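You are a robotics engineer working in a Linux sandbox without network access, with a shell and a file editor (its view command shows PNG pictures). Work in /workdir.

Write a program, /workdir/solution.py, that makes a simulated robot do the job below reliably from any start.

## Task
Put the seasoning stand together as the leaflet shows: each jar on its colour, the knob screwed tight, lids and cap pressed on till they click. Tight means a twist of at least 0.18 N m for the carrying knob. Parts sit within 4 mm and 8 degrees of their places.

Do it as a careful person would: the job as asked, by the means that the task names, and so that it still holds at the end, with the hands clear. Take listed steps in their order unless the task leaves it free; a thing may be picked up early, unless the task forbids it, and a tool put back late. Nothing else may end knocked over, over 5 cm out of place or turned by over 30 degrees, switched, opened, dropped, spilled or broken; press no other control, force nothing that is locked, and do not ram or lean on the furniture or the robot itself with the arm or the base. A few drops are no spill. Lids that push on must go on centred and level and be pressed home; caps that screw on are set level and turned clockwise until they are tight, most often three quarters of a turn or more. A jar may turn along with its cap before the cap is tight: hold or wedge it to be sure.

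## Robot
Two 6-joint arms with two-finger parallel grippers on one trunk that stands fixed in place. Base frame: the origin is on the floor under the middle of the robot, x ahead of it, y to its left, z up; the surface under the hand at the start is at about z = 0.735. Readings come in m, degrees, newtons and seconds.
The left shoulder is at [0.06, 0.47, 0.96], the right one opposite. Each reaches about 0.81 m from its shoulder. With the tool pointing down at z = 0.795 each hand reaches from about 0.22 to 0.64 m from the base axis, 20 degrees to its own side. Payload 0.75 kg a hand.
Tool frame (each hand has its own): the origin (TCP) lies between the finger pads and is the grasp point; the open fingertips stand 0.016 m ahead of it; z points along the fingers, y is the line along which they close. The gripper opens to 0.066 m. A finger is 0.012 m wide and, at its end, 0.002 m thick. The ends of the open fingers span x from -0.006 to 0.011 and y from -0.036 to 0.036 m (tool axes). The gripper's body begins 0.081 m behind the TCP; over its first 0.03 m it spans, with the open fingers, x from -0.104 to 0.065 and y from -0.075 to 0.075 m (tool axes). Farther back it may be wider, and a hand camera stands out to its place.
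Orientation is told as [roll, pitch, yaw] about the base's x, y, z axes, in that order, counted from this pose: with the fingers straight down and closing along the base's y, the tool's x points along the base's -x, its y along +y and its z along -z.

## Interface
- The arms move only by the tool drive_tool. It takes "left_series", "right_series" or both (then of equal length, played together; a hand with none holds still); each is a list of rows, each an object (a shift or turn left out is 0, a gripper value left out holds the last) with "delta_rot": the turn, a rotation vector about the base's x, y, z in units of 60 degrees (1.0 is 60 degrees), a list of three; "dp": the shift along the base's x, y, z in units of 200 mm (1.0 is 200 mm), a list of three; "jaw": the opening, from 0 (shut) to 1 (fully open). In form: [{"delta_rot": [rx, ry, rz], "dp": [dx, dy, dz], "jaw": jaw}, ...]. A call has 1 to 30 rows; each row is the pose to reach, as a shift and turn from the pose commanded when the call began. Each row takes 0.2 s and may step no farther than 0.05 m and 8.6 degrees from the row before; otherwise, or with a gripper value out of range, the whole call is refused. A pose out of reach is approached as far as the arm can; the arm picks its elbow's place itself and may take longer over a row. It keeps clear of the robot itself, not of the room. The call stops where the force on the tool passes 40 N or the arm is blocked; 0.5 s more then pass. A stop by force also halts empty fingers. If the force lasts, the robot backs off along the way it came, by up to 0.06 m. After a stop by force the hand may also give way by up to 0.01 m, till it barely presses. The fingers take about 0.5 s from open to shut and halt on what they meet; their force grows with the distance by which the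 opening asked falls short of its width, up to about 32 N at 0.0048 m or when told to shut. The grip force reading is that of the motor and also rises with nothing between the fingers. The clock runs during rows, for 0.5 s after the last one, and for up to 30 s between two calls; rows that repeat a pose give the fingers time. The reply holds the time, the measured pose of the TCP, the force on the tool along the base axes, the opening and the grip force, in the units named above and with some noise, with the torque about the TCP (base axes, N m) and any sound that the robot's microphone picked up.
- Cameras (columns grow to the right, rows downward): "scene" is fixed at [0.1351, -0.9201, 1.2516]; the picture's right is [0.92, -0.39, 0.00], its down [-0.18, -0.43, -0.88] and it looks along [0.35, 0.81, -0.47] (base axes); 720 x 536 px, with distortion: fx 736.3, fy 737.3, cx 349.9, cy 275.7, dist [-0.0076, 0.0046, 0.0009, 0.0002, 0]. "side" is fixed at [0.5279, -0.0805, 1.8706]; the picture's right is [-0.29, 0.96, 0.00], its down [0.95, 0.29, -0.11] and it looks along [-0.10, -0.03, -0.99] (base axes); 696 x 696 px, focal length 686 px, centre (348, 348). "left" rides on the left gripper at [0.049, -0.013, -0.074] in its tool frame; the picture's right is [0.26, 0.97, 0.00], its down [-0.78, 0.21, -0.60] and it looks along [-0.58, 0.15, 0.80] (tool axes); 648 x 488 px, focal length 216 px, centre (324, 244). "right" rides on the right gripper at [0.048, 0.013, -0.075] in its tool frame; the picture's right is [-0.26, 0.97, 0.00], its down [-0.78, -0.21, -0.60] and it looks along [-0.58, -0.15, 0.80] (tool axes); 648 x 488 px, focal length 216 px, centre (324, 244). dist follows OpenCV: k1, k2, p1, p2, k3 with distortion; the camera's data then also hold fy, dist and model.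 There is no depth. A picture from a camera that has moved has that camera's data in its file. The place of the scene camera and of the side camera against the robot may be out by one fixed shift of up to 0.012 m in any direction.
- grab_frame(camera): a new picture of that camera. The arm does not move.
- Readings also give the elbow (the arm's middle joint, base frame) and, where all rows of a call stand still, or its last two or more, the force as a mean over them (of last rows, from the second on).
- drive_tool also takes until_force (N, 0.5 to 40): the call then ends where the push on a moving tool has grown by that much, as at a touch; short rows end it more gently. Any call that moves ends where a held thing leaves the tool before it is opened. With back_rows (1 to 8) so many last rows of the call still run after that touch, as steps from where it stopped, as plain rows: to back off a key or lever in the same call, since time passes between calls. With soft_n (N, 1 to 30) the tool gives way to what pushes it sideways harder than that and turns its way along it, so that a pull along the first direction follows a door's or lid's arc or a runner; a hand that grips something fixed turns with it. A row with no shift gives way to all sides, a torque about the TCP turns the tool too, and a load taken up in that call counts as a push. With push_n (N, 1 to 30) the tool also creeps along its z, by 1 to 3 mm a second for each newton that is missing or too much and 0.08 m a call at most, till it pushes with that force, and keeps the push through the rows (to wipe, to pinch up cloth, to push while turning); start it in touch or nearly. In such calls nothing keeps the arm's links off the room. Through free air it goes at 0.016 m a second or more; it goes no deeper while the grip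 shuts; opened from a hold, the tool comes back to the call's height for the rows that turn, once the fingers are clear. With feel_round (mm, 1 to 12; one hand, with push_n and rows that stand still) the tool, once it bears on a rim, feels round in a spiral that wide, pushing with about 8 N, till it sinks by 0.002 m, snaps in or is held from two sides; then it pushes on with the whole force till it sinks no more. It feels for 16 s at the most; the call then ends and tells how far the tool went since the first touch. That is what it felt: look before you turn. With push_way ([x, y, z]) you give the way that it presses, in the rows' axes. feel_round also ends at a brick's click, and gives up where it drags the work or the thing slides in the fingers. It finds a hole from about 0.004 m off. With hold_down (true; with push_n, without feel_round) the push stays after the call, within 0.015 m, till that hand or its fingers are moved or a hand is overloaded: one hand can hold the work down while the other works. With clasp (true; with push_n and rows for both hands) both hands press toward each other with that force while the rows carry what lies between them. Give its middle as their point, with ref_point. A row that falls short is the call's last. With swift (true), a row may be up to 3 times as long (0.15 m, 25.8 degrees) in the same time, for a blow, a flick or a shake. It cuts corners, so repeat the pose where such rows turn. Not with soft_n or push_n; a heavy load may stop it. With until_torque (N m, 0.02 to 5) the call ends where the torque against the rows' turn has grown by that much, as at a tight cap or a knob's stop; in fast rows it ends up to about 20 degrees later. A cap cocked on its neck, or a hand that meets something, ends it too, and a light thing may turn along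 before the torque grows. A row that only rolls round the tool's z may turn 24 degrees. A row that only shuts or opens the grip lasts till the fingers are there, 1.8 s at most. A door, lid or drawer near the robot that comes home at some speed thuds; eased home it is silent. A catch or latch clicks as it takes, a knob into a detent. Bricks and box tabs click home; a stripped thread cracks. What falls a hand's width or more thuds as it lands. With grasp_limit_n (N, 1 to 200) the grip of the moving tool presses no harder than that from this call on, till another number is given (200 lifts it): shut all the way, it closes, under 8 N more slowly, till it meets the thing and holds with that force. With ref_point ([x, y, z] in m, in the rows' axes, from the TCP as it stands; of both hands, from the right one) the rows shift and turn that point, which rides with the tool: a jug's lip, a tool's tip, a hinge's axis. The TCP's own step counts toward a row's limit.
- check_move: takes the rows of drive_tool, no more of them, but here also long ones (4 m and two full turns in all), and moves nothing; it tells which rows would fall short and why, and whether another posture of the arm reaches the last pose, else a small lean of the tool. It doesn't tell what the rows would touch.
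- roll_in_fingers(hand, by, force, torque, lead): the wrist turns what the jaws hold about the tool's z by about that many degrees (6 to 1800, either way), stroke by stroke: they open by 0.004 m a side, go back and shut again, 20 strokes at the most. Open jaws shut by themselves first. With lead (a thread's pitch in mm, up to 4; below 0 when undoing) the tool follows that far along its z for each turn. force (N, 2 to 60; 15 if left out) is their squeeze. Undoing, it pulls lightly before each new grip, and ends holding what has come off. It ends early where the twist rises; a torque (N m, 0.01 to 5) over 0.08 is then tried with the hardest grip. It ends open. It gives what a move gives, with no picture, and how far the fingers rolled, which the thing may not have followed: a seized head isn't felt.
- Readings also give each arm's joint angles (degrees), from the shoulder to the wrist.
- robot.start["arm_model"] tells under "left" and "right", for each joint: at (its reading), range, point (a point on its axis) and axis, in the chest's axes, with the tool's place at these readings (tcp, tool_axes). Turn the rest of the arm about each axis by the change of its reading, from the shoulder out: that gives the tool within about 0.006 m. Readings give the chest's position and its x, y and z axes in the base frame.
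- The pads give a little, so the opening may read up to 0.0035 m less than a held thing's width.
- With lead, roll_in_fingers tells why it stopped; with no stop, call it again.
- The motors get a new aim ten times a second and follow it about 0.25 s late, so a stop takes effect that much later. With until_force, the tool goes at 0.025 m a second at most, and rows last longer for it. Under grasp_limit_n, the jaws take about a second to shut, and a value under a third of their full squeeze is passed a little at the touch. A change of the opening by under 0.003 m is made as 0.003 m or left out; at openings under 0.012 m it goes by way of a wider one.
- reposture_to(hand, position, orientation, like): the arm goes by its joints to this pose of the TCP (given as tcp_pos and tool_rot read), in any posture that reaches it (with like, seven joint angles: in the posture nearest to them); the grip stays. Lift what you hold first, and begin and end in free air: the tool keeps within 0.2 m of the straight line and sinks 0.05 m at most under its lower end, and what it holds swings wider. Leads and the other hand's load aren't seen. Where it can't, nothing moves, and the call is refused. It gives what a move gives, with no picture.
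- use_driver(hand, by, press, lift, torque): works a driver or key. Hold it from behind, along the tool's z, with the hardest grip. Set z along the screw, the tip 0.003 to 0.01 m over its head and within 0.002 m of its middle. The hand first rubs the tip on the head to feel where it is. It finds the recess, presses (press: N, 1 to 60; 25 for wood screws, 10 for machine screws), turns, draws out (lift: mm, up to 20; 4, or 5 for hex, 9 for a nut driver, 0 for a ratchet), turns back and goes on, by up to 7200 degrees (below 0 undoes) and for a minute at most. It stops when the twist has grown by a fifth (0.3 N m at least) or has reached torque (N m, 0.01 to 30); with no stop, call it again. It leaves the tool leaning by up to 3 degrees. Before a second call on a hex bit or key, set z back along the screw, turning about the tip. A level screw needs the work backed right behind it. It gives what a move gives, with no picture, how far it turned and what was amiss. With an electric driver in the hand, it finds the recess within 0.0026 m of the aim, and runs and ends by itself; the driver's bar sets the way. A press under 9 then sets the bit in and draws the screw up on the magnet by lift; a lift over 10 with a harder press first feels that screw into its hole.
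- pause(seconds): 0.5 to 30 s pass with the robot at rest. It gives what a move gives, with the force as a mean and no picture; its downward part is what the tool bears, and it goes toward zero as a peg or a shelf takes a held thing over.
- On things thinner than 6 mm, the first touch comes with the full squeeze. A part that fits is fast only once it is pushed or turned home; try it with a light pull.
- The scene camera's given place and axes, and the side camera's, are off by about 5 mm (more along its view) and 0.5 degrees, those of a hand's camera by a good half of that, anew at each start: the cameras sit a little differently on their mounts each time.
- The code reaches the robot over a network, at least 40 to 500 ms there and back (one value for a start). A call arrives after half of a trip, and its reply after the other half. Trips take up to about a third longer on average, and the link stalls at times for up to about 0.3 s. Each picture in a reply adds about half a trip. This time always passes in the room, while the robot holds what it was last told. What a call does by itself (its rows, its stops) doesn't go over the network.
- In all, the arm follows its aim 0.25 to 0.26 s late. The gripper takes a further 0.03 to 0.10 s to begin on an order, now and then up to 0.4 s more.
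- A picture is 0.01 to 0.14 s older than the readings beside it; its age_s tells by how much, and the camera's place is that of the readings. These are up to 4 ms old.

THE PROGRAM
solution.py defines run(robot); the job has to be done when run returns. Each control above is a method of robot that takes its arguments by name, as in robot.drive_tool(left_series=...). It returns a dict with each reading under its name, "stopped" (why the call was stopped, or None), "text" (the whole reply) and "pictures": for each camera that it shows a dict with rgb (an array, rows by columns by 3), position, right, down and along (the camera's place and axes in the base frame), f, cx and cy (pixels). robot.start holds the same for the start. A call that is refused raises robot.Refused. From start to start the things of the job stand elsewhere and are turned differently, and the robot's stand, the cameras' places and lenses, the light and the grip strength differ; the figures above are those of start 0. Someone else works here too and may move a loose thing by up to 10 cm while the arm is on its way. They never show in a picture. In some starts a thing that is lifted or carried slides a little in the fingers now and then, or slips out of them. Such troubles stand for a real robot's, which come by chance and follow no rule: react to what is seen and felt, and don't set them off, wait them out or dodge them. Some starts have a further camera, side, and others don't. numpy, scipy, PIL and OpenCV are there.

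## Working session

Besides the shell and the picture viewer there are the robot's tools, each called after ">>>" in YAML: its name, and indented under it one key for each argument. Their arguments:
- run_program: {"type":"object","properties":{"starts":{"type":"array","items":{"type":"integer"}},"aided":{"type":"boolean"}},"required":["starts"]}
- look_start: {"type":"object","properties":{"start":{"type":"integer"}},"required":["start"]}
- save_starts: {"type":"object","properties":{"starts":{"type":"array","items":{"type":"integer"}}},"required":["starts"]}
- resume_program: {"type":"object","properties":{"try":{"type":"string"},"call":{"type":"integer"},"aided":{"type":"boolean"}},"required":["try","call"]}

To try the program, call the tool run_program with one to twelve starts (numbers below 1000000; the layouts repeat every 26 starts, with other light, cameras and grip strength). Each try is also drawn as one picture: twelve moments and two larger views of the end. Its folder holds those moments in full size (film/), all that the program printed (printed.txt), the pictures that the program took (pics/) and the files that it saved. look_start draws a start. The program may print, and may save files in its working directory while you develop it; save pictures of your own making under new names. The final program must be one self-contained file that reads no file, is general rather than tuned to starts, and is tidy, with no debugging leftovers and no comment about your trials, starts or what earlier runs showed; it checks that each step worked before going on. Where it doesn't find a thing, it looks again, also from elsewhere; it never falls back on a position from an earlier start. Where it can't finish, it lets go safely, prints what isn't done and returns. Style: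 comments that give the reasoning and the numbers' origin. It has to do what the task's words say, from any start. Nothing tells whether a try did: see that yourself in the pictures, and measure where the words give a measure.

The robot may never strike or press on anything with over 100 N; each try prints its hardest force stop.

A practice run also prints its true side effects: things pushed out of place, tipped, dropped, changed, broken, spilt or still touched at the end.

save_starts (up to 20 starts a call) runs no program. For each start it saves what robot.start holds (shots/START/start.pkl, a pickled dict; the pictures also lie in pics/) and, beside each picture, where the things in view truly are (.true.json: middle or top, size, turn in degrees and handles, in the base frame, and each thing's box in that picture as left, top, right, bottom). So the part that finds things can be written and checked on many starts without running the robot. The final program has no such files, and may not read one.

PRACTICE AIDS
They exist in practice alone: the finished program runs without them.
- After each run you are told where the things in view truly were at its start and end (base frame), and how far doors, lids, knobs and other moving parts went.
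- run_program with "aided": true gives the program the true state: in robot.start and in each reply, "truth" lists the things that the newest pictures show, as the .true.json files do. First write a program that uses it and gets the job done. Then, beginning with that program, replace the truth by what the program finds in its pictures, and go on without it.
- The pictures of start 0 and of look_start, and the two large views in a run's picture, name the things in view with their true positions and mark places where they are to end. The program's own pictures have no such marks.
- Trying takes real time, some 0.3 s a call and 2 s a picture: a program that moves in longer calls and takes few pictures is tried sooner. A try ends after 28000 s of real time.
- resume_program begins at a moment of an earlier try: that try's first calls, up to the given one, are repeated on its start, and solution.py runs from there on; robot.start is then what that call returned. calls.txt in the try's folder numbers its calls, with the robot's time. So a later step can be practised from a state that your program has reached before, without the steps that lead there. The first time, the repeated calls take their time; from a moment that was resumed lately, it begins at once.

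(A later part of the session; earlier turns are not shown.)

```bash
cd /workdir; cat src/h_hand.py src/i_screw.py
```

```text
# ---------------------------------------------------------------- taking and setting down

class Missed(Exception):
    """Something didn't go as planned; the parts that it names have to be looked for again."""

    def __init__(self, why, *lost):
        super().__init__(why)
        self.lost = lost


def feel_load(arm):
    if arm.held and arm.width < max(arm.held_width - 7 * MM, arm.held_width / 2):
        raise Missed(f"the {arm.held.name} slipped out of the fingers", arm.held)


def free_move(world, arm, pose):
    stopped = travel(world, arm, pose)
    feel_load(arm)
    if stopped and "reach" not in stopped:
        raise Missed(f"the {arm.side} hand met something on its way")


def rest(world, arm):
    """Out of the other hand's way, high over the arm's own end of the table."""
    pose = pointing([0.27, world.bench.pose[1, 3] + np.sign(SHOULDERS[arm.side][1]) * 0.38, 0.99], 0, 0)
    if np.linalg.norm(difference(pose, arm.true_pose())[:3]) > 30 * MM:
        free_move(world, arm, pose)


def check(world, arm, *things):
    """Look at parts, which have to be about where they are expected as far as they are in sight."""
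    feel_load(arm)
    view = world.look(arm, *things)
    lost = [thing for thing in things if view.fits[thing].share < 0.5 and view.fits[thing].count >= 12]
    if lost:
        raise Missed(f"the {lost[0].name} isn't seen where it was", *lost)
    return view


def mind_neighbours(world, view, point):
    """Before the hand goes down among loose parts, see that they still stand where they stood."""
    moved = []
    for other in world.known()[3:]:
        if not (other in world.stand or other.holder or other in view.fits) and np.linalg.norm(other.middle - point) < 0.14:
            world.loosen(other, 1 * MM)
            found = world.measure(view, other)
            if found.count > 25 and found.share < 0.35 and other.alarms < 2:
                other.alarms += 1
                moved.append(other)
    if moved:
        raise Missed(f"the {moved[0].name} has been moved", *moved)


def back_off(arm):
    glide(arm, *(stand_off(arm.true_pose(), share) for share in (0.5, 1)))


def take(world, thing, move):
    """Come up to a part along the fingers, looking on the way, grip it and lift it free."""
    arm = move.arm

    def tool(share=0.0):
        return stand_off(thing.pose @ move.tool, share)

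    rest(world, world.other(arm))
    arm.opening = move.opening
    free_move(world, arm, tool(1))
    world.loosen(thing, 0.5 * MM)
    mind_neighbours(world, check(world, arm, thing), thing.middle)
    for share in (0.5, 0):
        glide(arm, tool(share))
        check(world, arm, thing)
    settle(arm, tool())
    if np.linalg.norm(miss_at(arm, tool(), GRIP_POINT)[:3]) > 4.5 * MM:
        back_off(arm)
        raise Missed(f"the {arm.side} hand doesn't get round the {thing.name}")
    lift = Spot(thing, np.eye(4), thing.mouths).lift
    arm.grip(0)
    if abs(arm.width - move.grip.width) > 6 * MM:
        arm.grip(move.opening)
        back_off(arm)
        raise Missed(f"the fingers didn't close on the {thing.name} as they should", thing)
    # The fingers have pushed the part to their middle.
    pose = arm.true_pose()
    aside = apply(inverse(pose) @ tool(), GRIP_POINT)[1]
    world.hand_over(thing, frame(pos=-aside * pose[:3, 1]) @ thing.pose, arm)
    world.doubt(thing, spread(0.8 * MM, 1 * DEG))
    if thing in world.stand:
        world.stand.remove(thing)
    if any(mouth.on in world.stand for mouth in thing.mouths):
        world.jostle(1 * MM)
    arm.held, arm.held_width, arm.held_opening = thing, arm.width, move.opening
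    arm.drive.weigh(0.6)
    glide(arm, shift(0, 0, lift) @ pose)
    world.loosen(thing, 1 * MM)
    check(world, arm, thing)
    thing.mouths = ()


class Carry:
    """A part in a hand on its way to a spot."""

    def __init__(self, world, thing, spot):
        self.world, self.thing, self.arm, self.spot = world, thing, thing.holder, spot
        grip = Grip(inverse(thing.place), self.arm.held_width + 1 * MM, 0)
        self.cost, hold, self.opening = best_hold(world, thing, self.arm, grip, spot, 72)
        self.spin = hold @ thing.place

    def tool(self, foot):
        """The tool's pose that has the part square to its spot, with its foot at a point."""
        return frame((self.spot.pose @ self.spin)[:3, :3], foot) @ inverse(self.thing.place)

    def look(self, shaken=0.15 * MM):
        world, arm, on = self.world, self.arm, self.spot.on
        world.loosen(self.thing, shaken)
        if on in world.stand:
            world.jostle(shaken / 2)
        view = check(world, arm, *[world.base][:on in world.stand], self.thing)
        if on.kind is POT:  # it has more play in its hole than the cap has on it
            world.measure(view, on, bold=False)
        if leeway(arm.joints_for(self.tool(self.spot.pose[:3, 3]))) < -5 * DEG:
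            raise Missed(f"the {self.thing.name} doesn't reach its place as it is held now")
        return view

    def move(self, foot, within, **options):
        inch(self.arm, self.tool(foot), self.thing.place[:3, 3], np.array([within, within, 1.5 * MM]), **options)
        feel_load(self.arm)

    def approach(self):
        free_move(self.world, self.arm, self.tool(self.spot.pose[:3, 3] + self.spot.lift * UP))
        mind_neighbours(self.world, self.look(1 * MM), self.spot.pose[:3, 3])

    def sink(self, foot):
        """Go down to a point in short steps, which can't press hard if something is in the way. Gives whether it got near."""
        while (left := self.thing.pose[2, 3] - foot[2]) > 6 * MM:
            step = min(left, 18 * MM)
            glide(self.arm, self.tool(foot + (left - step) * UP), pace=6 * MM, touching=True)
            feel_load(self.arm)
            if self.thing.pose[2, 3] - foot[2] > left - step / 3:
                return left < 10 * MM
        return True

    def hover(self, mouth, aside):
        """Hold the foot just over a mouth, as nearly centred as the play calls for."""
        within = max(0.6, 0.55 * mouth.play) * MM
        for _ in range(3):
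            settle(self.arm, self.tool(mouth.place + aside + 3 * MM * UP), self.thing.place[:3, 3],
                   np.array([within, within, 1.4 * MM]), tries=3)
            self.look()
            if np.linalg.norm((self.thing.pose[:3, 3] - mouth.place - aside)[:2]) < within + 0.3 * MM:
                return

    def circle(self, place, radius):
        """Bear down lightly and circle round a place, so that the foot drops in if it stands on a rim.

        The shoulder has the most friction. It keeps its aim, and so the push, while the other joints do the circling.
        """
        arm, foot = self.arm, self.thing.place[:3, 3]
        q = arm.joints_for(self.tool(np.r_[place[:2], self.thing.pose[2, 3]]))
        tool, scale = forward(arm.side, q), np.repeat([0.3 * MM, 2 * DEG], 3)
        rates = carry(tool[:3, 3], apply(tool, foot)) @ jacobian(arm.side, q) * [1, 0, 1, 1, 1, 1]
        ring = np.outer([0.5] + [1] * 9 + [0], [radius, radius]) * rot_z(np.arange(11) * 45 * DEG)[:, :2, 0]
        sway = ring @ (np.linalg.pinv(rates / scale[:, None]) / scale)[:, :2].T
        arm.follow([q, q, *(q + arm.yielding(q, foot, -4.5 * UP) + sway)], touching=True)
        feel_load(arm)

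    def enter(self, mouth):
        """Bring the foot into a mouth. The arm is too coarse to be sure of that, so it pecks and circles till it is in.

        The plate is held too far from its hole to bear being pushed; it is only pecked with.
        """
        def depth():
            return mouth.place[2] - self.thing.pose[2, 3]

        arm, first, radii = self.arm, mouth.place, () if self.thing.kind is PLATE else (1.5 * MM, 3 * MM, 4.5 * MM)
        for attempt in range(6 if radii else 14):
            aside = 0.1 * MM * attempt * rot_z(2.4 * attempt)[0]  # an ever wider spiral
            if np.linalg.norm(mouth.place - first) > 10 * MM or not self.sink(mouth.place + 5 * MM * UP):
                break
            self.hover(mouth, aside)
            for deep in (4 * MM, 6.5 * MM):
                self.move(mouth.place + aside - deep * UP, 0.5 * MM, pace=2.5 * MM, touching=True)
                if not 0.5 * MM < depth() < 4 * MM:
                    break
            if radii and depth() < 4 * MM:
                for radius in radii:
                    self.circle(mouth.place + aside, radius)
                    if depth() > 4 * MM:
                        break
                arm.push(arm.q, GRIP_POINT, 0 * UP, rows=2)
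            self.look(0.7 * MM)
            if depth() > 3 * MM:
                return
            glide(arm, shift(0, 0, depth() + 3.5 * MM) @ arm.true_pose(), touching=True)
        raise Missed(f"the {self.thing.name} doesn't go in")

    def lower(self):
        self.sink(self.spot.pose[:3, 3])
        if self.thing.pose[2, 3] - self.spot.pose[2, 3] > 1 * MM:
            glide(self.arm, self.tool(self.spot.pose[:3, 3]), pace=6 * MM, touching=True)
        feel_load(self.arm)

    def press(self):
        """Push straight down, ever harder, till it clicks. Gives whether it did."""
        arm, foot = self.arm, self.thing.place[:3, 3]
        q, clicks, start = arm.q, arm.clicks, self.thing.pose[:2, 3]
        for force in range(6, 35, 4):  # such fits take 5 to 25 N
            stopped = arm.push(q, foot, -force * UP)
            if stopped or arm.clicks > clicks or np.linalg.norm(self.thing.pose[:2, 3] - start) > 4 * MM:
                break
        arm.push(q, foot, 0 * UP)
        return arm.clicks > clicks

    def let_go(self):
        world, arm, thing, spot = self.world, self.arm, self.thing, self.spot
        pose = spot.seat @ self.spin
        if not spot.mouths:
            pose[:2, 3] = thing.pose[:2, 3]
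        arm.grip(self.opening)
        arm.drive.weigh(0)
        world.put(thing, pose, spread(0.8 * MM, 0.5 * DEG if thing is world.plate else np.array([1.2, 1.2, 6]) * DEG), spot.on)
        arm.held, thing.mouths = None, spot.mouths
        if spot.on in world.stand:
            world.stand.append(thing)
            world.jostle(0.5 * MM)
        back_off(arm)
        check(world, arm, *[world.base][:thing in world.stand], *[thing][:not thing.fast])

    def set_down(self):
        """Take the part to its spot and leave it there; one that goes on a jar or the pot is pressed home."""
        clicks = self.arm.clicks
        self.approach()
        for mouth in self.spot.mouths:
            self.enter(mouth)
        self.lower()
        if self.spot.snaps:
            for _ in range(3):
                if self.arm.clicks > clicks or self.press():
                    break
                self.look(1 * MM)
                self.move(self.spot.pose[:3, 3], 0.5 * MM, touching=True)
            self.thing.fast = self.arm.clicks > clicks
        self.let_go()


# ---------------------------------------------------------------- screwing the knob

LEAD = 1 * MM  # an M6 thread
TWIST = 0.25  # N m: safely over the 0.18 that is asked
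PRESS = 12  # N: about three times the stand's weight, well within what the fingers hold


class Wrench:
    """A hand that turns the knob stroke by stroke. It can't reach there upright, so it swings round the stud."""
    OPENING = 47 * MM

    def __init__(self, world, knob):
        self.world, self.knob = world, knob
        self.home = world.base.pose[:2, 3]
        spins, options = np.arange(-180, 180, 10) * DEG, []
        for arm, grip in itertools.product(world.arms, GRIPS[KNOB]):
            if grip.width > 30 * MM and abs(grip.pose[2, 2]) > 0.7:
                tools = shift(*self.home, MAT_TOP + PLATE_TOP * MM) @ frame(rot_z(spins)) @ grip.pose
                costs = posture_costs(arm, tools, 5 * MM)
                for first, count in itertools.product(range(len(spins)), range(5, 17)):
                    worst = np.take(costs, range(first, first + count), mode="wrap").max()
                    options.append((worst + 16 / count, spins[first], (count - 1) * 10 * DEG, arm, grip))
        _, self.low, span, self.arm, self.grip = min(options, key=lambda option: option[0])
        self.high = self.low + span

    def tool(self, angle):
        return frame(rot_z(angle), [*self.world.base.pose[:2, 3], self.knob.pose[2, 3]]) @ self.grip.pose

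    def arc(self, start, end, step):
        angles = np.linspace(start, end, int(abs(end - start) / step) + 2)[1:]
        return self.arm.joints_for(np.array([self.tool(angle) for angle in angles]))

    def turn(self):
        """Turn clockwise till the stroke ends or the twist rises. Gives why the robot stopped, or None.

        The base lies loose. So the hand presses it onto the mat meanwhile, and leans toward where it lay at first.
        """
        arm = self.arm
        force = np.r_[np.clip((self.home - self.world.base.pose[:2, 3]) / (2 * MM), -6, 6), -PRESS]
        path = self.arc(self.high, self.low, (3 if self.gap() < 2 * MM else 6) * DEG)
        arm.push(arm.q, GRIP_POINT, force, rows=2)
        stopped = arm.follow([q + arm.yielding(q, GRIP_POINT, force) for q in path], touching=True, until_torque=TWIST)
        if not stopped:
            arm.push(arm.q, GRIP_POINT, 0 * force, rows=2)
        return stopped

    def gap(self):
        """How far the knob has yet to go down to the plate."""
        return self.knob.pose[2, 3] - MAT_TOP - PLATE_TOP * MM

    def angle(self):
        spin, middle = (self.arm.true_pose() @ inverse(self.grip.pose))[:3, :3], (self.low + self.high) / 2
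        return middle + wrap(np.arctan2(spin[1, 0], spin[0, 0]) - middle)

    def stroke(self):
        """Grip, turn clockwise, let go and look. Gives whether the twist rose."""
        world, arm, knob = self.world, self.arm, self.knob
        if self.angle() < self.high - 5 * DEG:
            arm.follow(self.arc(self.angle(), self.high, 6 * DEG))
        settle(arm, self.tool(self.high), tries=3)
        arm.grip(0)
        stopped = self.turn()
        sunk = LEAD * (self.high - self.angle()) / (2 * np.pi)
        arm.grip(self.OPENING)
        knob.place = shift(0, 0, -sunk) @ knob.place
        world.doubt(knob, spread(0.15 * MM, 0.1 * DEG))
        world.doubt(world.plate, spread(0.1 * MM, [0, 0, 0.2 * DEG]))
        world.jostle(2 * MM if stopped else 1 * MM, 4 * DEG if stopped else 0.6 * DEG)
        check(world, arm, world.base, knob)
        return bool(stopped) and "torque" in stopped


def screw(world, knob):
    """Turn the knob down till the twist rises at the very start of a stroke, just as it did in the one before."""
    wrench, was_tight = Wrench(world, knob), False
    arm = wrench.arm
    rest(world, world.other(arm))
    arm.opening = wrench.OPENING
    free_move(world, arm, stand_off(wrench.tool(wrench.high)))
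    check(world, arm, knob)
    glide(arm, *(stand_off(wrench.tool(wrench.high), share) for share in (0.5, 0)))
    try:
        for _ in range(int(10 * 2 * np.pi / (wrench.high - wrench.low))):  # six turns should do
            tight = wrench.stroke()
            if tight and was_tight and wrench.high - wrench.angle() < 25 * DEG:
                knob.fast = wrench.gap() < 2 * MM  # higher up, it would only be jammed
                break
            was_tight = tight
    finally:
        back_off(arm)
```

```bash
cd /workdir; cat src/k_job.py; cat zlog.py; cat mk.sh ev.sh lg.sh; cat u10.py
```

```text
# ---------------------------------------------------------------- the job

Step = namedtuple("Step", "text parts goal")  # any one of the parts would do


def leaflet(world):
    """The steps in the leaflet's order. The hands lean in from the robot's side, so far places are filled first."""
    def named(name):
        return [thing for thing in world.things if thing.name.startswith(name)]

    def on_stud(height, play, fall):
        return Spot(world.base, shift(0, 0, height * MM), (Mouth(world.base, (0, 0, STUD_TOP), play),), fall * MM)

    def on_top(name, height, rim, play):
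        return Spot(*named(name), shift(0, 0, height * MM), (Mouth(*named(name), (0, 0, rim), play),), 1 * MM)

    jars = ("peanut jar", "pickle jar", "chilli jar", "sugar jar")
    return [Step("spacer on the stud", named("spacer"), on_stud(BASE_TOP, 0.5, 2)),
            Step("guard plate on the spacer", named("plate"), on_stud(PLATE_FOOT, 0.5, 0)),
            Step("knob screwed tight", named("knob"), on_stud(60, 0.5, 0)),  # the thread takes at this height
            *[Step(f"{jar} on its colour", named(jar), stand_hole(world, WELLS[jar], (1.5, 0.7))) for jar in jars],
            *[Step(f"lid on the {jar}", named("lid"), on_top(jar, 62, 70, 1.5)) for jar in jars],
            *[Step(f"spoon beside the {jar}", named("spoon"), spoon_hole(world, jar))
              for jar in ("pickle jar", "sugar jar", "peanut jar", "chilli jar")],
            Step("toothpick pot in its hole", named("pot"), stand_hole(world, POT_HOLE, (1.8, 1.0))),
            Step("cap on the pot", named("cap"), on_top("pot", 62.5, 70.5, 0.6))]


@contextmanager
def supposing(places):
    """For thinking ahead: the parts are at these places for a while (None: out of the way)."""
    real = {thing: thing.place for thing in places}
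    try:
        for thing, place in places.items():
            thing.place = place
        yield
    finally:
        for thing, place in real.items():
            thing.place = place


def loose_parts(world):
    return [thing for thing in world.known()[3:] if thing not in world.stand and thing.kind is not SPOON]


def shut_in(world, steps):
    """The parts behind the stand that it would make much harder to take by the time that their turn comes.

    The pot counts among them in any case: it topples easily, and lying there it would be out of reach.
    """
    def ease(thing):
        with supposing({thing: behind[thing]}):
            spot = Spot(thing, inverse(thing.pose) @ squared(thing.kind, thing.pose))
            return min(best_hold(world, thing, arm, grip, spot)[0] for arm in world.arms for grip in GRIPS[thing.kind])

    local = {thing: apply(inverse(world.base.pose), thing.middle) for thing in loose_parts(world)}
    behind, later = {thing: thing.place for thing, (x, y, _) in local.items() if x > 40 * MM and abs(y) < 250 * MM}, {}
    with supposing(dict.fromkeys(world.things[2:])):
        now = {thing: ease(thing) for thing in behind}
        for _, parts, goal in steps:
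            later.update({thing: ease(thing) for thing in parts if thing in behind and thing not in later})
            next(part for part in parts if part.place is None).place = goal.seat
    return [thing for thing in behind if later[thing] > now[thing] + 1.5 or thing.kind is POT]


def in_the_way(world, thing, goal, cost):
    """A loose neighbour of a part or its goal without which the move would be far easier, or None."""
    def distance(other):
        return min(np.linalg.norm(other.middle - thing.middle), goal.distance(other))

    for other in sorted((other for other in loose_parts(world) if other is not thing), key=distance)[:5]:
        with supposing({other: None}):
            if plan_move(world, thing, goal).cost < min(cost, NO_WAY) - 8:
                return other
    return None


def set_aside(world, thing, shifts=2):
    """Move a part to a free place in front, toward the hand that reaches the stand better.

    It should leave room round the other parts: 80 mm, and 170 mm for those that lie, as a hand comes at them aslant.
    """
    def cost(spot):
        near = sum(max((0.17 if other.pose[2, 2] < 0.5 else 0.08) - np.linalg.norm((other.middle - spot.pose[:3, 3])[:2]), 0)
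                   for other in loose_parts(world) if other is not thing)
        return abs(spot.pose[1, 3] - np.copysign(0.16, world.base.pose[1, 3])) + near * thing.kind.height / (10 * MM)

    spots = parking_spots(world, thing, [np.eye(3)])
    if spots:
        bring(world, [thing], min(spots, key=cost), shifts)


def release(arm):
    """Open a hand where it is."""
    arm.held.holder, arm.held.place, arm.held = None, arm.held.pose, None
    arm.drive.weigh(0)
    arm.grip(arm.held_opening)
    back_off(arm)


def empty_hands(world):
    """Put down what a hand still holds, on the free place that it reaches best."""
    for arm in world.arms:
        thing = arm.held
        if thing and arm.width > arm.held_width / 2:
            glide(arm, shift(0, 0, np.clip(MAT_TOP + 85 * MM - thing.pose[2, 3], 0, 60 * MM)) @ arm.true_pose(), touching=True)
            carries = [Carry(world, thing, spot) for spot in stop_overs(world, thing, thing.kind is not LID)]
            min(carries, key=lambda carry: carry.cost + 20 * (carry.spot.pose[2, 2] < 0.5)).set_down()
        elif thing:
            release(arm)


def recover(world, trouble, goal):
    """Free the hands and find what has been lost, so that the step can be planned anew."""
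    lost = set()
    for _ in range(4):
        print(f"Setback: {trouble}")
        lost |= set(trouble.lost)
        try:
            empty_hands(world)
            for thing in sorted(lost, key=world.things.index):
                if thing is world.base:
                    find_stand(world)
                else:
                    find_again(world, thing, [goal] if goal else [])
                lost.remove(thing)
            return
        except Missed as more:
            trouble = more
    raise trouble


def bring(world, parts, goal, shifts=2):
    """Get one of the parts to a spot, whatever goes wrong on the way. Gives the part, or None.

    Up to so many neighbours may be shifted to make room.
    """
    barred, searched = [], False
    for _ in range(12):
        move, known = None, [part for part in parts if part.place is not None]
        there = [part for part in known if goal.distance(part) < 25 * MM]
        if there and goal.holds(there[0]):
            return there[0]
        # With nothing else left, a move that seems to fall a few degrees short of a joint's range is worth trying.
        moves = {part: plan_move(world, part, goal, barred, (1.5 if searched else 0.8) * NO_WAY) for part in there or known}
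        thing = min(moves, key=lambda part: moves[part].cost, default=None)
        other = thing and shifts and moves[thing].cost > 14 and in_the_way(world, thing, goal, moves[thing].cost)
        try:
            if other:
                shifts -= 1
                set_aside(world, other, shifts)
            elif thing and moves[thing].arm:
                move = moves[thing]
                take(world, thing, move)
                carry = Carry(world, thing, move.to)
                if carry.cost > 1.2 * NO_WAY:
                    raise Missed(f"the {thing.name} can't be set down there as it is held")
                carry.set_down()
                if move.to is goal and not goal.mouths:
                    return thing
            elif not searched:
                searched = True
                raise Missed(f"no {parts[0].name} is known within reach", *parts)
            else:
                break
        except Missed as trouble:
            barred += [(move.arm, id(move.grip))] if move else []
            recover(world, trouble, goal)
    return None


def tighten(world, knob):
    for _ in range(4):
        try:
            screw(world, knob)
        except Missed as trouble:
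            recover(world, trouble, None)
        if knob.fast or knob.place is None:
            break
    return knob.fast


def assemble(world, steps, done):
    """Work through the steps, noting each part that is in place, till all are done or one can't be."""
    for thing in shut_in(world, steps) if not done else ():
        if thing.place is not None and thing.middle[0] > world.base.pose[0, 3]:
            set_aside(world, thing)
    for _, parts, goal in steps[len(done):]:
        thing = bring(world, [part for part in parts if part not in done], goal)
        if not thing or thing.kind is KNOB and not tighten(world, thing):
            return
        if thing.kind in (JAR, POT):  # it stands flat in its hole, which tells more than its faint outline does
            world.put(thing, goal.seat, spread([0.5 * MM, 0.5 * MM, 0.1 * MM], 0.1 * DEG), goal.on)
        done.append(thing)


def withdraw(world):
    """Leave nothing in the hands and take them away from the work."""
    for last in (False, False, True):
        try:
            for arm in world.arms:
                if arm.held and last:  # no place would take it: lower it till it rests on something, so it doesn't fall
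                    glide(arm, shift(0, 0, TABLE_TOP - apply(arm.held.pose, arm.held.kind.skin)[:, 2].min()) @ arm.true_pose(),
                          until_force=15)
                    release(arm)
            empty_hands(world)
            for arm in world.arms:
                rest(world, arm)
            return
        except (Missed, ValueError, world.robot.Refused) as trouble:
            print(f"Setback: {trouble}")


def run(robot):
    world, done = World(robot), []
    lay_out(world)
    steps = leaflet(world)
    try:
        survey(world)
        assemble(world, steps, done)
    except Exception as trouble:  # whatever it is, the hands must not be left in the work
        print(f"Giving up: {trouble}")
    withdraw(world)
    left = [step.text for step, thing in itertools.zip_longest(steps, done) if not (thing and step.goal.holds(thing))]
    print(f"Not done: {'; '.join(left)}" if left else "The stand is put together.")
_F=[None]
def log(*a):
    if _F[0] is None: _F[0]=open('log.txt','w')
    print(_R[0].n,*a,file=_F[0],flush=True)
_R=[None]; STAT=[]
def wrap_fn(owner,name,before=None,after=None):
    f=owner[name] if isinstance(owner,dict) else getattr(owner,name)
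    def g(*a,**k):
        if before: before(*a,**k)
        r=f(*a,**k)
        if after: after(r,*a,**k)
        return r
    if isinstance(owner,dict): owner[name]=g
    else: setattr(owner,name,g)
G=globals()
def truth_of(W,t):
    T=[x for x in (W.robot.truth or []) if t.name.split()[0] in x['name'] and ('lid' in x['name'])==(t.kind is LID)]
    if not T: return ''
    x=min(T,key=lambda x:np.linalg.norm(x['centre']-t.middle)); return ' TRUE d%s tilt %s yaw %s'%(((x['centre']-t.middle)/MM).round(),x['tilt'],x['yaw'])
wrap_fn(G,'take',lambda W,t,m:log('TAKE',desc(t,m)),lambda r,W,t,m:log('  held',inhand(t),m.arm.width))
wrap_fn(G,'locate',None,lambda r,W,t,*a:log('LOCATE',t.name,r,*([(t.middle/MM).round(),'axis',t.pose[:3,2].round(2).tolist(),truth_of(W,t)] if r else [])))
wrap_fn(Search,'best',None,lambda r,S,*a:log('  best',S.thing.name,'%.2f'%r[0]))
wrap_fn(G,'shut_in',None,lambda r,W,s:log('EARLY',*[t.name for t in r]))
def _rec(W,tr,g):
    log('RECOVER',tr,[t.name for t in tr.lost]); STAT.append(1)
    if len(STAT)>7: raise KeyboardInterrupt
wrap_fn(G,'recover',_rec)
wrap_fn(Carry,'__init__',None,None)
wrap_fn(Carry,'approach',lambda c:log('  carry cost %.1f q'%c.cost,(c.arm.joints_for(c.tool(c.spot.pose[:3,3]))/DEG).round(),'op',round(c.opening/MM)))
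def _off(c,m): return (c.thing.pose[:3,3]-m.place)/MM
_M=[None]
wrap_fn(Carry,'enter',lambda c,m:_M.__setitem__(0,m),lambda r,c,m:log('  in',m.on.name,_off(c,m),inhand(c.thing)))
wrap_fn(Carry,'hover',None,lambda r,c,m,a:log('    hover',_off(c,m),'tilt',np.arcsin(c.thing.pose[:2,2])/DEG))
wrap_fn(Carry,'move',None,lambda r,c,*a,**k:log('      sunk',_off(c,_M[0]),'F',c.arm.force.round()))
wrap_fn(Carry,'circle',None,lambda r,c,p,k:log('      circled',k/MM,_off(c,_M[0]),'F',c.arm.force.round()))
wrap_fn(G,'find_stand',None,lambda r,W:log('LOCATE stand',rel(W,W.base)))
_C=[None]
wrap_fn(Carry,'set_down',lambda c:_C.__setitem__(0,c))
wrap_fn(Carry,'press',None,lambda r,c:log('  press',r,_off(c,_M[0]),'F',c.arm.force.round()))
wrap_fn(Carry,'let_go',None,lambda r,c:log('  DONE',rel(c.world,c.thing),'|',rel(c.world,c.world.base),truth_of(c.world,c.thing)))
wrap_fn(Wrench,'stroke',None,lambda r,w:log('   stroke',r,'went %d'%((w.high-w.angle())/DEG),rel(w.world,w.knob),'|',rel(w.world,w.world.plate)[-8:],'|',rel(w.world,w.world.base)))
wrap_fn(World,'look',None,lambda v,W,a,*th:log('        look',' '.join('%s %d/%d'%(t.name,f.share*100,f.count) for t,f in v.fits.items())))
_DONE=[]
wrap_fn(G,'bring',lambda W,p,g,*a:(save(W,'b%04d'%W.robot.n,[t and t.name for t in _DONE]),log('BRING',p[0].name)),None)
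RESUME=None
def run(robot):
    R=_R[0]=Rec(robot); W=None
    try:
        if RESUME:
            W,names=restore(R,RESUME); _DONE.extend(n and named(W,n) for n in names)
            for a in W.arms: a.read(robot.start)
        else:
            W=World(R); lay_out(W); survey(W)
        steps=leaflet(W); assemble(W,steps,_DONE); withdraw(W)
        print('left',[step.text for step, thing in itertools.zip_longest(steps, _DONE) if not (thing and step.goal.holds(thing))])
    except BaseException: log(traceback.format_exc()); print(traceback.format_exc()[-400:])
    pickle.dump(R.log,open('log.pkl','wb')); print('done',sum(map(bool,_DONE)),'calls',R.n,'real',round(time.time()-R.t0),'cpu',round(time.process_time()))
#!/bin/bash
cd /workdir; cat src/[a-y]_*.py zdev.py "$@" > solution.py; python -m py_compile solution.py && wc -l solution.py
#!/bin/bash
# ev.sh RUN [to] : compact events
awk -v b=${2:-9999} -v a=${3:-0} '$1<=b && $1>=a' /workdir/runs/$1/log.txt | grep -E "^[0-9]+ (TAKE|RECOVER|EARLY [a-z]|  DONE|   STOP|   >|  press|LOCATE .* False|Trace)" | grep -v "heard: snap" | sed -E 's/ +/ /g; s/\. / /g; s/\.\]/]/g; s/\[ /[/g; s/ tilt \[0 0\]//; s/stopped in row //; s/\(the readings.*//; s/; the commanded.*//; s/ op [0-9]+//; s/ at\[0 0 / @/; s/\| base foot/|B/; s/approached as far as the arm can//; s/TRUE d/T/; s/ yaw -?[0-9]+\.0$//' | cut -c1-${W:-135}
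#!/bin/bash
# lg.sh RUN [from to] [all]
f=/workdir/runs/$1/log.txt
if [ -z "$2" ]; then grep -E "^[0-9]+ (TAKE|RECOVER|EARLY|  DONE|   STOP|   >|  press)" $f | cut -c1-${W:-170}
else awk -v a=$2 -v b=$3 '$1>=a && $1<=b' $f | cut -c1-${W:-170}; fi
from g7 import *
np.set_printoptions(precision=2)
rows=[]
for f in sys.argv[1:]:
    W,V,t,T=loadd(f); S=Search(W,V,t); sc,P=S.best(grid(-0.03,0.03,-0.03,0.03,4*MM)+T[0]); print(f,sc,(apply(P,t.kind.middle)-T[0])/MM,P[:3,2])
    c,w=S.colour(P[None]); print(' colour',c.ravel(),'w',w.ravel(),'outline',np.array([outline_scores(v,[(s,P) for s in t.kind.seen],np.eye(4)[None],30)[0,0] for v in V]))
    row=[]
    for v in V:
        logs=np.log(v.smooth+4); logs=np.dstack([logs[...,0]-logs[...,1],logs[...,2]-logs[...,1],logs[...,1]]); mat=v.pick(logs,mat_pixels(W,v)); m=np.median(mat[mat[:,0]<=np.median(mat[:,0])],0)
        print('   tint',np.median(v.pick(logs,v.project(apply(P,S.ring))),0)-m,'mat',m)
        u=v.project(T[0]); x0,y0=(u-50).astype(int); k=4
        im=cv2.resize(cv2.getRectSubPix(v.rgb[...,::-1].copy(),(100,100),(x0+49.5,y0+49.5)),None,fx=k,fy=k,interpolation=cv2.INTER_CUBIC)
        p,_=visible_edges(v,[(s,P) for s in t.kind.seen],[],spacing=3)
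        for w in (v.project(p)-[x0,y0]+0.5)*k-0.5: cv2.circle(im,(int(w[0]*16),int(w[1]*16)),20,(0,0,255),-1,cv2.LINE_AA,4)
        row.append(im)
    rows.append(np.hstack((row+[0*row[0]]*4)[:4]))
cv2.imwrite('v/a.png',np.vstack(rows))
```

```bash
cd /workdir; cat g7.py g6.py g2.py g3.py; echo ----; cat f6.py f7.py; ls runs | tail -80 | tr '\n' ' '; ls runs/*/wv.pkl | wc -l; ls runs/*/drop*.state | wc -l; du -sh runs; df -h /workdir | tail -1
```

```text
from rp import *
def loadd(f):
    W,(V,name,T)=restore(None,f); return W,V,next(t for t in W.things if t.name==name),T
if __name__=='__main__':
  rows=[]
  for f in sys.argv[1:]:
    W,V,t,T=loadd(f); print(f,t.name,T); c=T[0]; row=[]
    for v in V:
        u=v.project(c); R=int(0.07*v.f/np.linalg.norm(c-v.eye))
        row.append(cv2.resize(cv2.getRectSubPix(v.rgb,(2*R,2*R),tuple(map(float,u.clip(0,v.size-1)))),(220,220),interpolation=cv2.INTER_CUBIC))
    rows.append(np.hstack(row+[0*row[0]]*(7-len(row))))
  cv2.imwrite('v/a.png',np.vstack(rows)[...,::-1])
# save the views of a search after a drop:  run, last call of the search, number of pictures, name
from rp import *
def grab(run,n,count,name):
    d=f'/workdir/runs/{run}'; st=[int(os.path.basename(f)[1:5]) for f in glob.glob(d+'/b*.state')]
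    R=Replay(run); shots=[l for l in R.shots if l[0]<=n][-count:]
    nxt=min([s for s in st if s>=n] or [max(st)])
    W,_=restore(R,f'{d}/b{max(s for s in st if s<shots[0][0]):04d}.state')
    t=next(t for t in W.things if t.name==name); t.place=t.holder=None; t.mouths=()
    if t in W.stand: W.stand.remove(t)
    V=[]
    for l in shots:
        v=W.look(R.goto(W,l)); V.append((v,inverse(W.bench.pose)@v.pose))
    for v,p in V: v.pose=W.bench.pose@p; v.arm=v.fits=None
    tr=[x for l in R.L if shots[0][0]-1<=l[0]<=n for x in l[3].get('truth') or []]
    pl=[x for x in tr if 'plate' in x['name']][-1]; off=W.plate.middle-pl['centre']
    T=[x for x in tr if name.split()[0] in x['name'] and ('lid' in x['name'])==(t.kind is LID)]; T=[x for x in T if x['tilt']>30] or T
    for v,_ in V:
        for k in ('edge_map','past_fingers'): v.__dict__.pop(k,None)
    W.robot=R; dev.save(W,f'{d}/drop{n}',([v for v,_ in V],name,T and (T[-1]['centre']+off,T[-1]['tilt'],T[-1]['yaw'])))
if __name__=='__main__':
    dev.Rec=Replay
    for a in sys.argv[1:]:
        s,n,c,name=a.split(':'); grab('023_start'+s,int(n),int(c),name.replace('_',' ')); print(a,flush=True)
from rp import *
def load(f):
    W,V,name,mid,ax=pickle.load(open(f,'rb'))
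    for t,k in zip(W.things,(BENCH,BASE,PLATE)): t.kind=k
    ax=unit(ax*[1,1,0]); pose=frame(swing(UP,ax),mid)@shift(*-JAR.middle)
    pass
    return W,V,name,pose
FILES=sorted(glob.glob('/workdir/runs/*/jar*.pkl'))
def flip(pose): return pose @ frame(rot_y(np.pi), [0, 0, JAR.seen[0].profile[:, 1].sum()])
if __name__=='__main__':
  tiles=[]; rng=np.random.default_rng(0)
  for f in FILES:
    W,V,name,pose=load(f); S=Search(W,V,Thing(name,JAR,None))
    def neck(pose):
        outlines, shown = np.array([outline_scores(view, [(NECK, pose)], np.eye(4)[None], 60, [(JAR.seen[0], pose)]) for view in V])[..., 0].T
        weights = S.colour(pose[None])[1][:, 0] * shown * (outlines != 0)
        return outlines @ weights / (weights.sum() + 0.1)
    s='%s old %.2f %.2f |'%(f.split('/')[-2],neck(pose),neck(flip(pose)))
    for v in V:
        mid=apply(pose,JAR.middle); F=fit(v,[(JAR.seen[0],pose)],v.covers(),spread(3*MM,3*DEG),mid,rng); p=F.motion@pose
        r=[fit(v,[(NECK,q)],v.covers()+[(JAR.seen[0],q)],spread(0.4*MM,0.5*DEG),mid,rng) for q in (p,flip(p))]
        s+=' (%.2f) %.2f/%d %.2f/%d |'%(F.share,r[0].share,r[0].count,r[1].share,r[1].count)
    v=V[1]; u=v.project(mid); k=3; R=int(0.065*v.f/np.linalg.norm(mid-v.eye))
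    F=fit(v,[(JAR.seen[0],pose)],v.covers(),spread(3*MM,3*DEG),mid,rng); p=F.motion@pose
    im=cv2.resize(cv2.getRectSubPix(v.rgb,(2*R,2*R),tuple(map(float,u))),(300,300),interpolation=cv2.INTER_CUBIC)[...,::-1].copy(); k=150/R
    for q,col in((p,(0,255,0)),(flip(p),(0,0,255))):
        P,_=visible_edges(v,[(NECK,q)],v.covers()+[(JAR.seen[0],q)],spacing=5)
        for w in (v.project(P)-u)*k+149.5: cv2.circle(im,(int(w[0]*16),int(w[1]*16)),13,col,-1,cv2.LINE_AA,4)
    tiles.append(im); print(s)
  cv2.imwrite('v/a.png',np.vstack([np.hstack(tiles[i:i+6]) for i in range(0,24,6)]))
from g2 import *
rng=np.random.default_rng(0)
NECKS={'old':NECK,
 'b':Lathe([(25, 55), (25, 59), (23, 62), (23, 69.5)], [(23, 69.5)]),
 'c':Lathe([(24.8, 55), (24.8, 60), (22.8, 62), (22.8, 69)], [(22.8, 69)]),
 'd':Lathe([(24.8, 55), (24.8, 61), (22.3, 62), (22.3, 69)], [(22.3, 69)])}
res={k:[] for k in NECKS}; res['x']=[]; res['y']=[]
for f in FILES:
    W,V,name,pose0=load(f); S=Search(W,V,Thing(name,JAR,None)); s=f.split('/')[-2]
    for off in (-9,0,9):
        pose=pose0@shift(0,0,off*MM); mid=apply(pose,JAR.middle); P=[]
        for v in V:
            F=max((fit(v,[(JAR.seen[0],pose)],v.covers(),spread(np.array([3,3,7])*MM,3*DEG,pose[:3,:3]),mid,rng) for _ in range(2)),key=lambda F:F.share); P.append((F.motion@pose,F.share))
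        for k,N in NECKS.items():
            r=np.array([[np.prod(outline_scores(v,[(N,q)],np.eye(4)[None],60,[(JAR.seen[0],q)])) for q in (p,flip(p))] for v,(p,w) in zip(V,P)]).mean(0)
            res[k].append(r[0]-r[1])
        # chroma: saturation inside the neck against beside it
        d=[]
        for v,(p,w) in zip(V,P):
            row=[]
            for q in (p,flip(p)):
                side=unit(np.cross(q[:3,2],v.eye-apply(q,[0,0,0.063])))
                c=apply(q,np.array([[0,0,z] for z in np.arange(60,68)*MM]))
                def col(o):
                    u=v.project(c[:,None]+np.array(o)[:,None]*MM*side); return np.log(v.pick(v.smooth,u)+4)
                i=col(np.linspace(-18,18,13)); 
                row.append(np.abs(np.diff(i,axis=1)).mean())
            d.append(row)
        d=np.mean(d,0); res['x'].append(d[0]-d[1])
    print(s,' '.join('%s %s'%(k,np.round(r[-3:],2)) for k,r in res.items() if r))
for k,r in res.items():
    if r: print(k,np.percentile(r,[0,5,25,50]).round(3))
----
from fl import *
import sys
part=int(sys.argv[1]); runs=sys.argv[2:] or RUNS
kinds = {"pot": POT, "cap": CAP, "pickle jar": JAR, "chilli jar": JAR, "sugar jar": JAR,
             **{f"lid {k + 1}": LID for k in range(4)}, "knob": KNOB, "peanut jar": JAR, "spacer": SPACER}
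for run in runs[part::2]:
    t0=time.time()
    W,V,T=loadwv(run)
    W.cov=W.cov[:78,:78]
    for v in V:
        for k in ('edge_map','past_fingers'): v.__dict__.pop(k,None)
    for k, at in enumerate(COLLARS):
        s=W.add(f"spoon {k + 1}", SPOON); W.put(s,collar(W,at).seat,spread(1*MM,1*DEG))
    out=[]
    for n,k in kinds.items():
        t=W.add(n,k); sc,p=Search(W,V,t).best(table(W))
        c=[x for x in T if x[0]==n.split()[0]]
        m=apply(p,k.middle)
        e=min([np.linalg.norm(x[1]-m) for x in c])/MM if c else -1
        out.append('%s %.2f/%d%s'%(n[:3],sc,e,'L' if p[2,2]<0.5 else ''))
        if sc>LIKELY: W.put(t,p,spread(1*MM,1*DEG))
    # look-alikes
    fl=[]
    for n,k in kinds.items():
        if n in('lid 2','lid 3','lid 4'): continue
        t=Thing(n,k,None); sc,p=Search(W,V,t).best(table(W)); fl.append('%s %.2f'%(n[:3],sc))
    print(run,' '.join(out),'| false',' '.join(f for f in fl if float(f.split()[1])>0.2),'%ds'%(time.time()-t0),flush=True)
from fl import *
import cProfile,pstats
W,V,T=loadwv('015_start54'); W.cov=W.cov[:78,:78]
for k, at in enumerate(COLLARS):
    s=W.add(f"spoon {k + 1}", SPOON); W.put(s,collar(W,at).seat,spread(1*MM,1*DEG))
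kinds = {"pot": POT, "cap": CAP, "pickle jar": JAR, "chilli jar": JAR, "sugar jar": JAR,
             **{f"lid {k + 1}": LID for k in range(4)}, "knob": KNOB, "peanut jar": JAR, "spacer": SPACER}
pr=cProfile.Profile(); pr.enable()
for n,k in kinds.items():
    t0=time.time(); t=W.add(n,k); sc,p=Search(W,V,t).best(table(W)); W.put(t,p,spread(1*MM,1*DEG)); print(n,round(sc,2),apply(inverse(W.bench.pose),t.middle)/MM,'%.1fs'%(time.time()-t0))
pr.disable()
t=Thing('spacer',SPACER,None); sc,p=Search(W,V,t).best(table(W)); print(sc,apply(inverse(W.bench.pose)@p,SPACER.middle)/MM,p[:3,2])
pstats.Stats(pr).sort_stats('cumtime').print_stats(22)
018_start47 019_start38 020_start104 020_start106 020_start108 020_start111 020_start113 020_start114 020_start117 020_start119 020_start121 020_start122 020_start125 020_start128 021_start131 021_start133 021_start135 021_start136 021_start138 021_start140 021_start141 021_start142 021_start144 021_start146 021_start149 021_start150 022_start152 022_start153 022_start155 022_start156 022_start158 022_start159 022_start161 022_start163 022_start164 022_start169 022_start170 022_start173 023_start175 023_start176 023_start178 023_start180 023_start183 023_start186 023_start188 023_start189 023_start191 023_start193 023_start195 023_start198 024_start200 024_start201 024_start202 024_start203 024_start204 024_start205 024_start206 024_start207 024_start208 024_start209 024_start210 024_start211 025_start200 025_start202 025_start205 025_start206 025_start207 025_start209 026_start207 026_start209 026_start212 026_start213 026_start214 026_start216 026_start218 026_start219 026_start220 026_start222 026_start223 026_start236 26
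10
17G	runs
/dev/vda        252G   19G   63G  23% /
```

```bash
cd /workdir; export OMP_NUM_THREADS=1 OPENBLAS_NUM_THREADS=1; python u10.py runs/026_start214/drop880.state runs/026_start214/drop888.state; cat zdev.py; cat rp.py dev.py
```

```text
runs/026_start214/drop880.state 0 [-281.34    5.39 -734.86] [0. 0. 1.]
 colour [0. 0. 0. 0.] w [0.06 0.   0.   0.06] outline [0.09 0.   0.   0.08]
   tint [ 0.63 -0.29 -0.76] mat [-0.24 -0.16  4.82]
   tint [ 0.58 -0.19 -0.14] mat [-0.24 -0.15  4.93]
   tint [ 0.51 -0.22  0.1 ] mat [-0.22 -0.15  4.76]
   tint [ 0.58 -0.23 -0.72] mat [-0.21 -0.15  4.76]
runs/026_start214/drop888.state 0.12942099705565407 [  7.96  10.82 -22.4 ] [0.41 0.91 0.  ]
 colour [0.66 0.31 0.  ] w [1. 1. 1.] outline [0.33 0.17 0.05]
   tint [-0.41  0.52  0.07] mat [-0.24 -0.16  4.83]
   tint [-0.31  0.48 -0.31] mat [-0.24 -0.16  4.85]
   tint [ 0.44 -0.13 -0.35] mat [-0.2  -0.14  4.83]


# ================= development harness =================
import pickle,time,os,traceback
np.set_printoptions(linewidth=200,suppress=True,precision=1)
SC=np.r_[[MM]*3,[DEG]*3]
class Rec:
    def __init__(s,robot): s.r=robot; s.start=robot.start; s.Refused=robot.Refused; s.n=0; s.log=[]; s.truth=robot.start.get('truth'); s.t0=time.time()
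    def __getattr__(s,k):
        if k.startswith('__'): raise AttributeError(k)
        def call(**kw):
            out=getattr(s.r,k)(**kw); s.n+=1
            if out.get('truth'): s.truth=out['truth']
            s.log.append((s.n,k,kw,{a:b for a,b in out.items() if a not in('pictures','text')}))
            if s.n>1700: raise KeyboardInterrupt
            if out.get('stopped'): log('   STOP',out['stopped'][:110])
            for l in out.get('text','').split('\n'):
                if k!='grab_frame' and not any(l.startswith(p) for p in ('t:','left_','right_','chest','left joints','right joints','stopped','stops so far')) and l.strip(): log('   >',l[:200])
            return out
        return call
def overlay(W,view,things,k=1.5):
    im=cv2.resize(view.rgb[...,::-1],None,fx=k,fy=k,interpolation=cv2.INTER_CUBIC)
    for t,col in zip(things,[(255,255,0),(255,0,255),(0,255,255),(0,0,255),(0,255,0)]*9):
        P,T=visible_edges(view,t.seen(),W.covers(view,t),spacing=5)
        for u in (view.project(P)+0.5)*k-0.5: cv2.circle(im,(int(u[0]*16),int(u[1]*16)),13,col,-1,cv2.LINE_AA,4)
    return im
def snap(W,view,tag=''):
    im=overlay(W,view,list(view.fits)); cv2.putText(im,'%d %s '%(W.robot.n,tag)+' '.join('%s %.2f'%(t.name,f.share) for t,f in view.fits.items()),(5,22),0,0.7,(255,255,255),2)
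    cv2.imwrite('s%04d.jpg'%W.robot.n,im[:560],[1,88])
class _P(pickle.Pickler):
    def persistent_id(s,o):
        if isinstance(o,Rec): return 'robot'
        if isinstance(o,Kind): return next(k for k,v in KINDS.items() if v is o)
        if isinstance(o,type) and o.__name__ in ('World','Arm','Drive','Thing','Mouth','Spot'): return 'class '+o.__name__
class _U(pickle.Unpickler):
    def persistent_load(s,p): return s.robot if p=='robot' else globals()[p[6:]] if p.startswith('class ') else KINDS[p]
def save(W,name,extra=None):
    with open(name+'.state','wb') as f: _P(f).dump((W.robot.n,W,extra))
KINDS=dict(bench=BENCH,base=BASE,plate=PLATE,spacer=SPACER,knob=KNOB,sugar=JAR,chilli=JAR,pickle=JAR,peanut=JAR,lid=LID,pot=POT,cap=CAP,spoon=SPOON)
def restore(robot,path):
    u=_U(open(path,'rb')); u.robot=robot; n,W,extra=u.load()
    if robot: robot.n=n
    return W,extra
def named(W,n): return next(t for t in W.things if t.name==n)
def tell(W,n):
    for t in W.robot.truth:
        if n in t['name']: print('    truth',t['name'],np.array(t['centre'])/MM,'tilt',t['tilt'],'yaw',t['yaw'])
_look=World.look
def _look2(W,a,*th):
    v=_look(W,a,*th); snap(W,v); return v
World.look=_look2
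def inhand(t):
    p=t.place; return 'foot %s axis %s'%(p[:3,3]/MM,np.arcsin(p[:3,2])/DEG)
def rel(W,t):
    p=inverse(W.base.pose if t is not W.base else W.bench.pose)@t.pose; return '%s foot %s tilt %s'%(t.name,p[:3,3]/MM,np.arcsin(p[:2,2])/DEG)+(' yaw %.1f'%(np.arctan2(p[1,0],p[0,0])/DEG) if t.kind in (PLATE,SPOON,BASE) else '')
def desc(t,m):
    if m.arm is None: return 'NONE'
    T=t.pose@m.tool; q=m.arm.joints_for(T); gp=apply(m.grip.pose,GRIP_POINT)
    return '%s(z%.1f): %s at%s pitch %d q%s op %d cost %.1f to %s z%.1f'%(t.name,t.pose[2,2],m.arm.side,(gp/MM).round(),round(np.arcsin(-m.grip.pose[2,0])/DEG),(q/DEG).round(),m.opening/MM,m.cost,(m.to.pose[:3,3]/MM).round(),m.to.pose[2,2])
from dev import *
import dev,lib0,json,os,time
exec(open('/workdir/zdev.py').read(),dev.__dict__); dev.World.look=dev._look
from dev import *
def pic(d,n,cam):
    p=json.load(open(f'{d}/pics/{n:03d}_{cam}.json')); p['rgb']=cv2.imread(f'{d}/pics/{n:03d}_{cam}.png')[...,::-1]; return p
class Replay:
    "gives the logged pictures in turn; moves only advance to the readings of the next picture"
    def __init__(s,run):
        s.d=d='/workdir/runs/'+run; s.L=pickle.load(open(d+'/log.pkl','rb')); s.n=0
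        s.start=pickle.load(open(d+'/start.pkl','rb')) if os.path.exists(d+'/start.pkl') else None
        s.shots=[l for l in s.L if l[1]=='grab_frame']
        s.num=dict(zip([l[0] for l in s.shots],sorted(k for k in (int(os.path.basename(f).split('_')[0]) for f in glob.glob(d+'/pics/*.json') if 'true' not in f) if k)))
    def goto(s,W,l):
        a=getattr(W,l[2]['camera']); a.read([m for m in s.L if m[0]<l[0] and m[1]=='drive_tool' and a.side+'_series' in m[2]][-1][3]); s.n=l[0]; return a
    def grab_frame(s,camera): return {'pictures':{camera:pic(s.d,s.num[s.n],camera)}}
def start_of(R):
    # readings at the start were not logged: take the camera's place as the tool's
    st=dict(R.L[0][3]); st['pictures']={c:pic(R.d,0,c) for c in ('left','right','scene')}; return st
def replay_survey(run):
    R=Replay(run); R.start=start_of(R)
    for side in ('left','right'):   # seat the camera on the first picture of that hand instead
        l=next(l for l in R.shots if l[2]['camera']==side); R.start['pictures'][side]=pic(R.d,R.num[l[0]],side)
        R.start.update({k:v for k,v in [m for m in R.L if m[0]<l[0] and m[1]=='drive_tool' and side+'_series' in m[2]][-1][3].items() if k.startswith(side)})
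    W=World(R)
    def lr(W,P,*a):
        V=[]
        for l in R.shots[:14 if run>"016" else 10]:
            v=W.look(R.goto(W,l)); V.append((v,inverse(W.bench.pose)@v.pose))
        for v,p in V: v.pose=W.bench.pose@p
        raise StopIteration([v for v,_ in V if v.placed])
    dev.look_round=lr
    try: lay_out(W); survey(W)
    except StopIteration as e: return W,e.args[0]
if __name__=='__main__':
  for run in sys.argv[1:]:
    t0=time.time(); W,V=replay_survey(run)
    print(run,' '.join('%s%d/%d/%d'%(v.arm.side[0],*[v.fits[t].share*100 for t in W.things[:3]]) for v in V),W.bench.pose[:2,3]/MM,'%.0fs'%(time.time()-t0))
    for v in V: v.arm=v.fits=None
    W.things=W.things[:3]
    W.robot=W.left.robot=W.right.robot=None
    pickle.dump((W,V),open(f'/workdir/runs/{run}/wv.pkl','wb'))
import pickle,sys,glob
for f in sorted(glob.glob('/workdir/src/[a-y]_*.py')): exec(compile(open(f).read(),f,'exec'))
np.set_printoptions(linewidth=200,suppress=True,precision=2)
```

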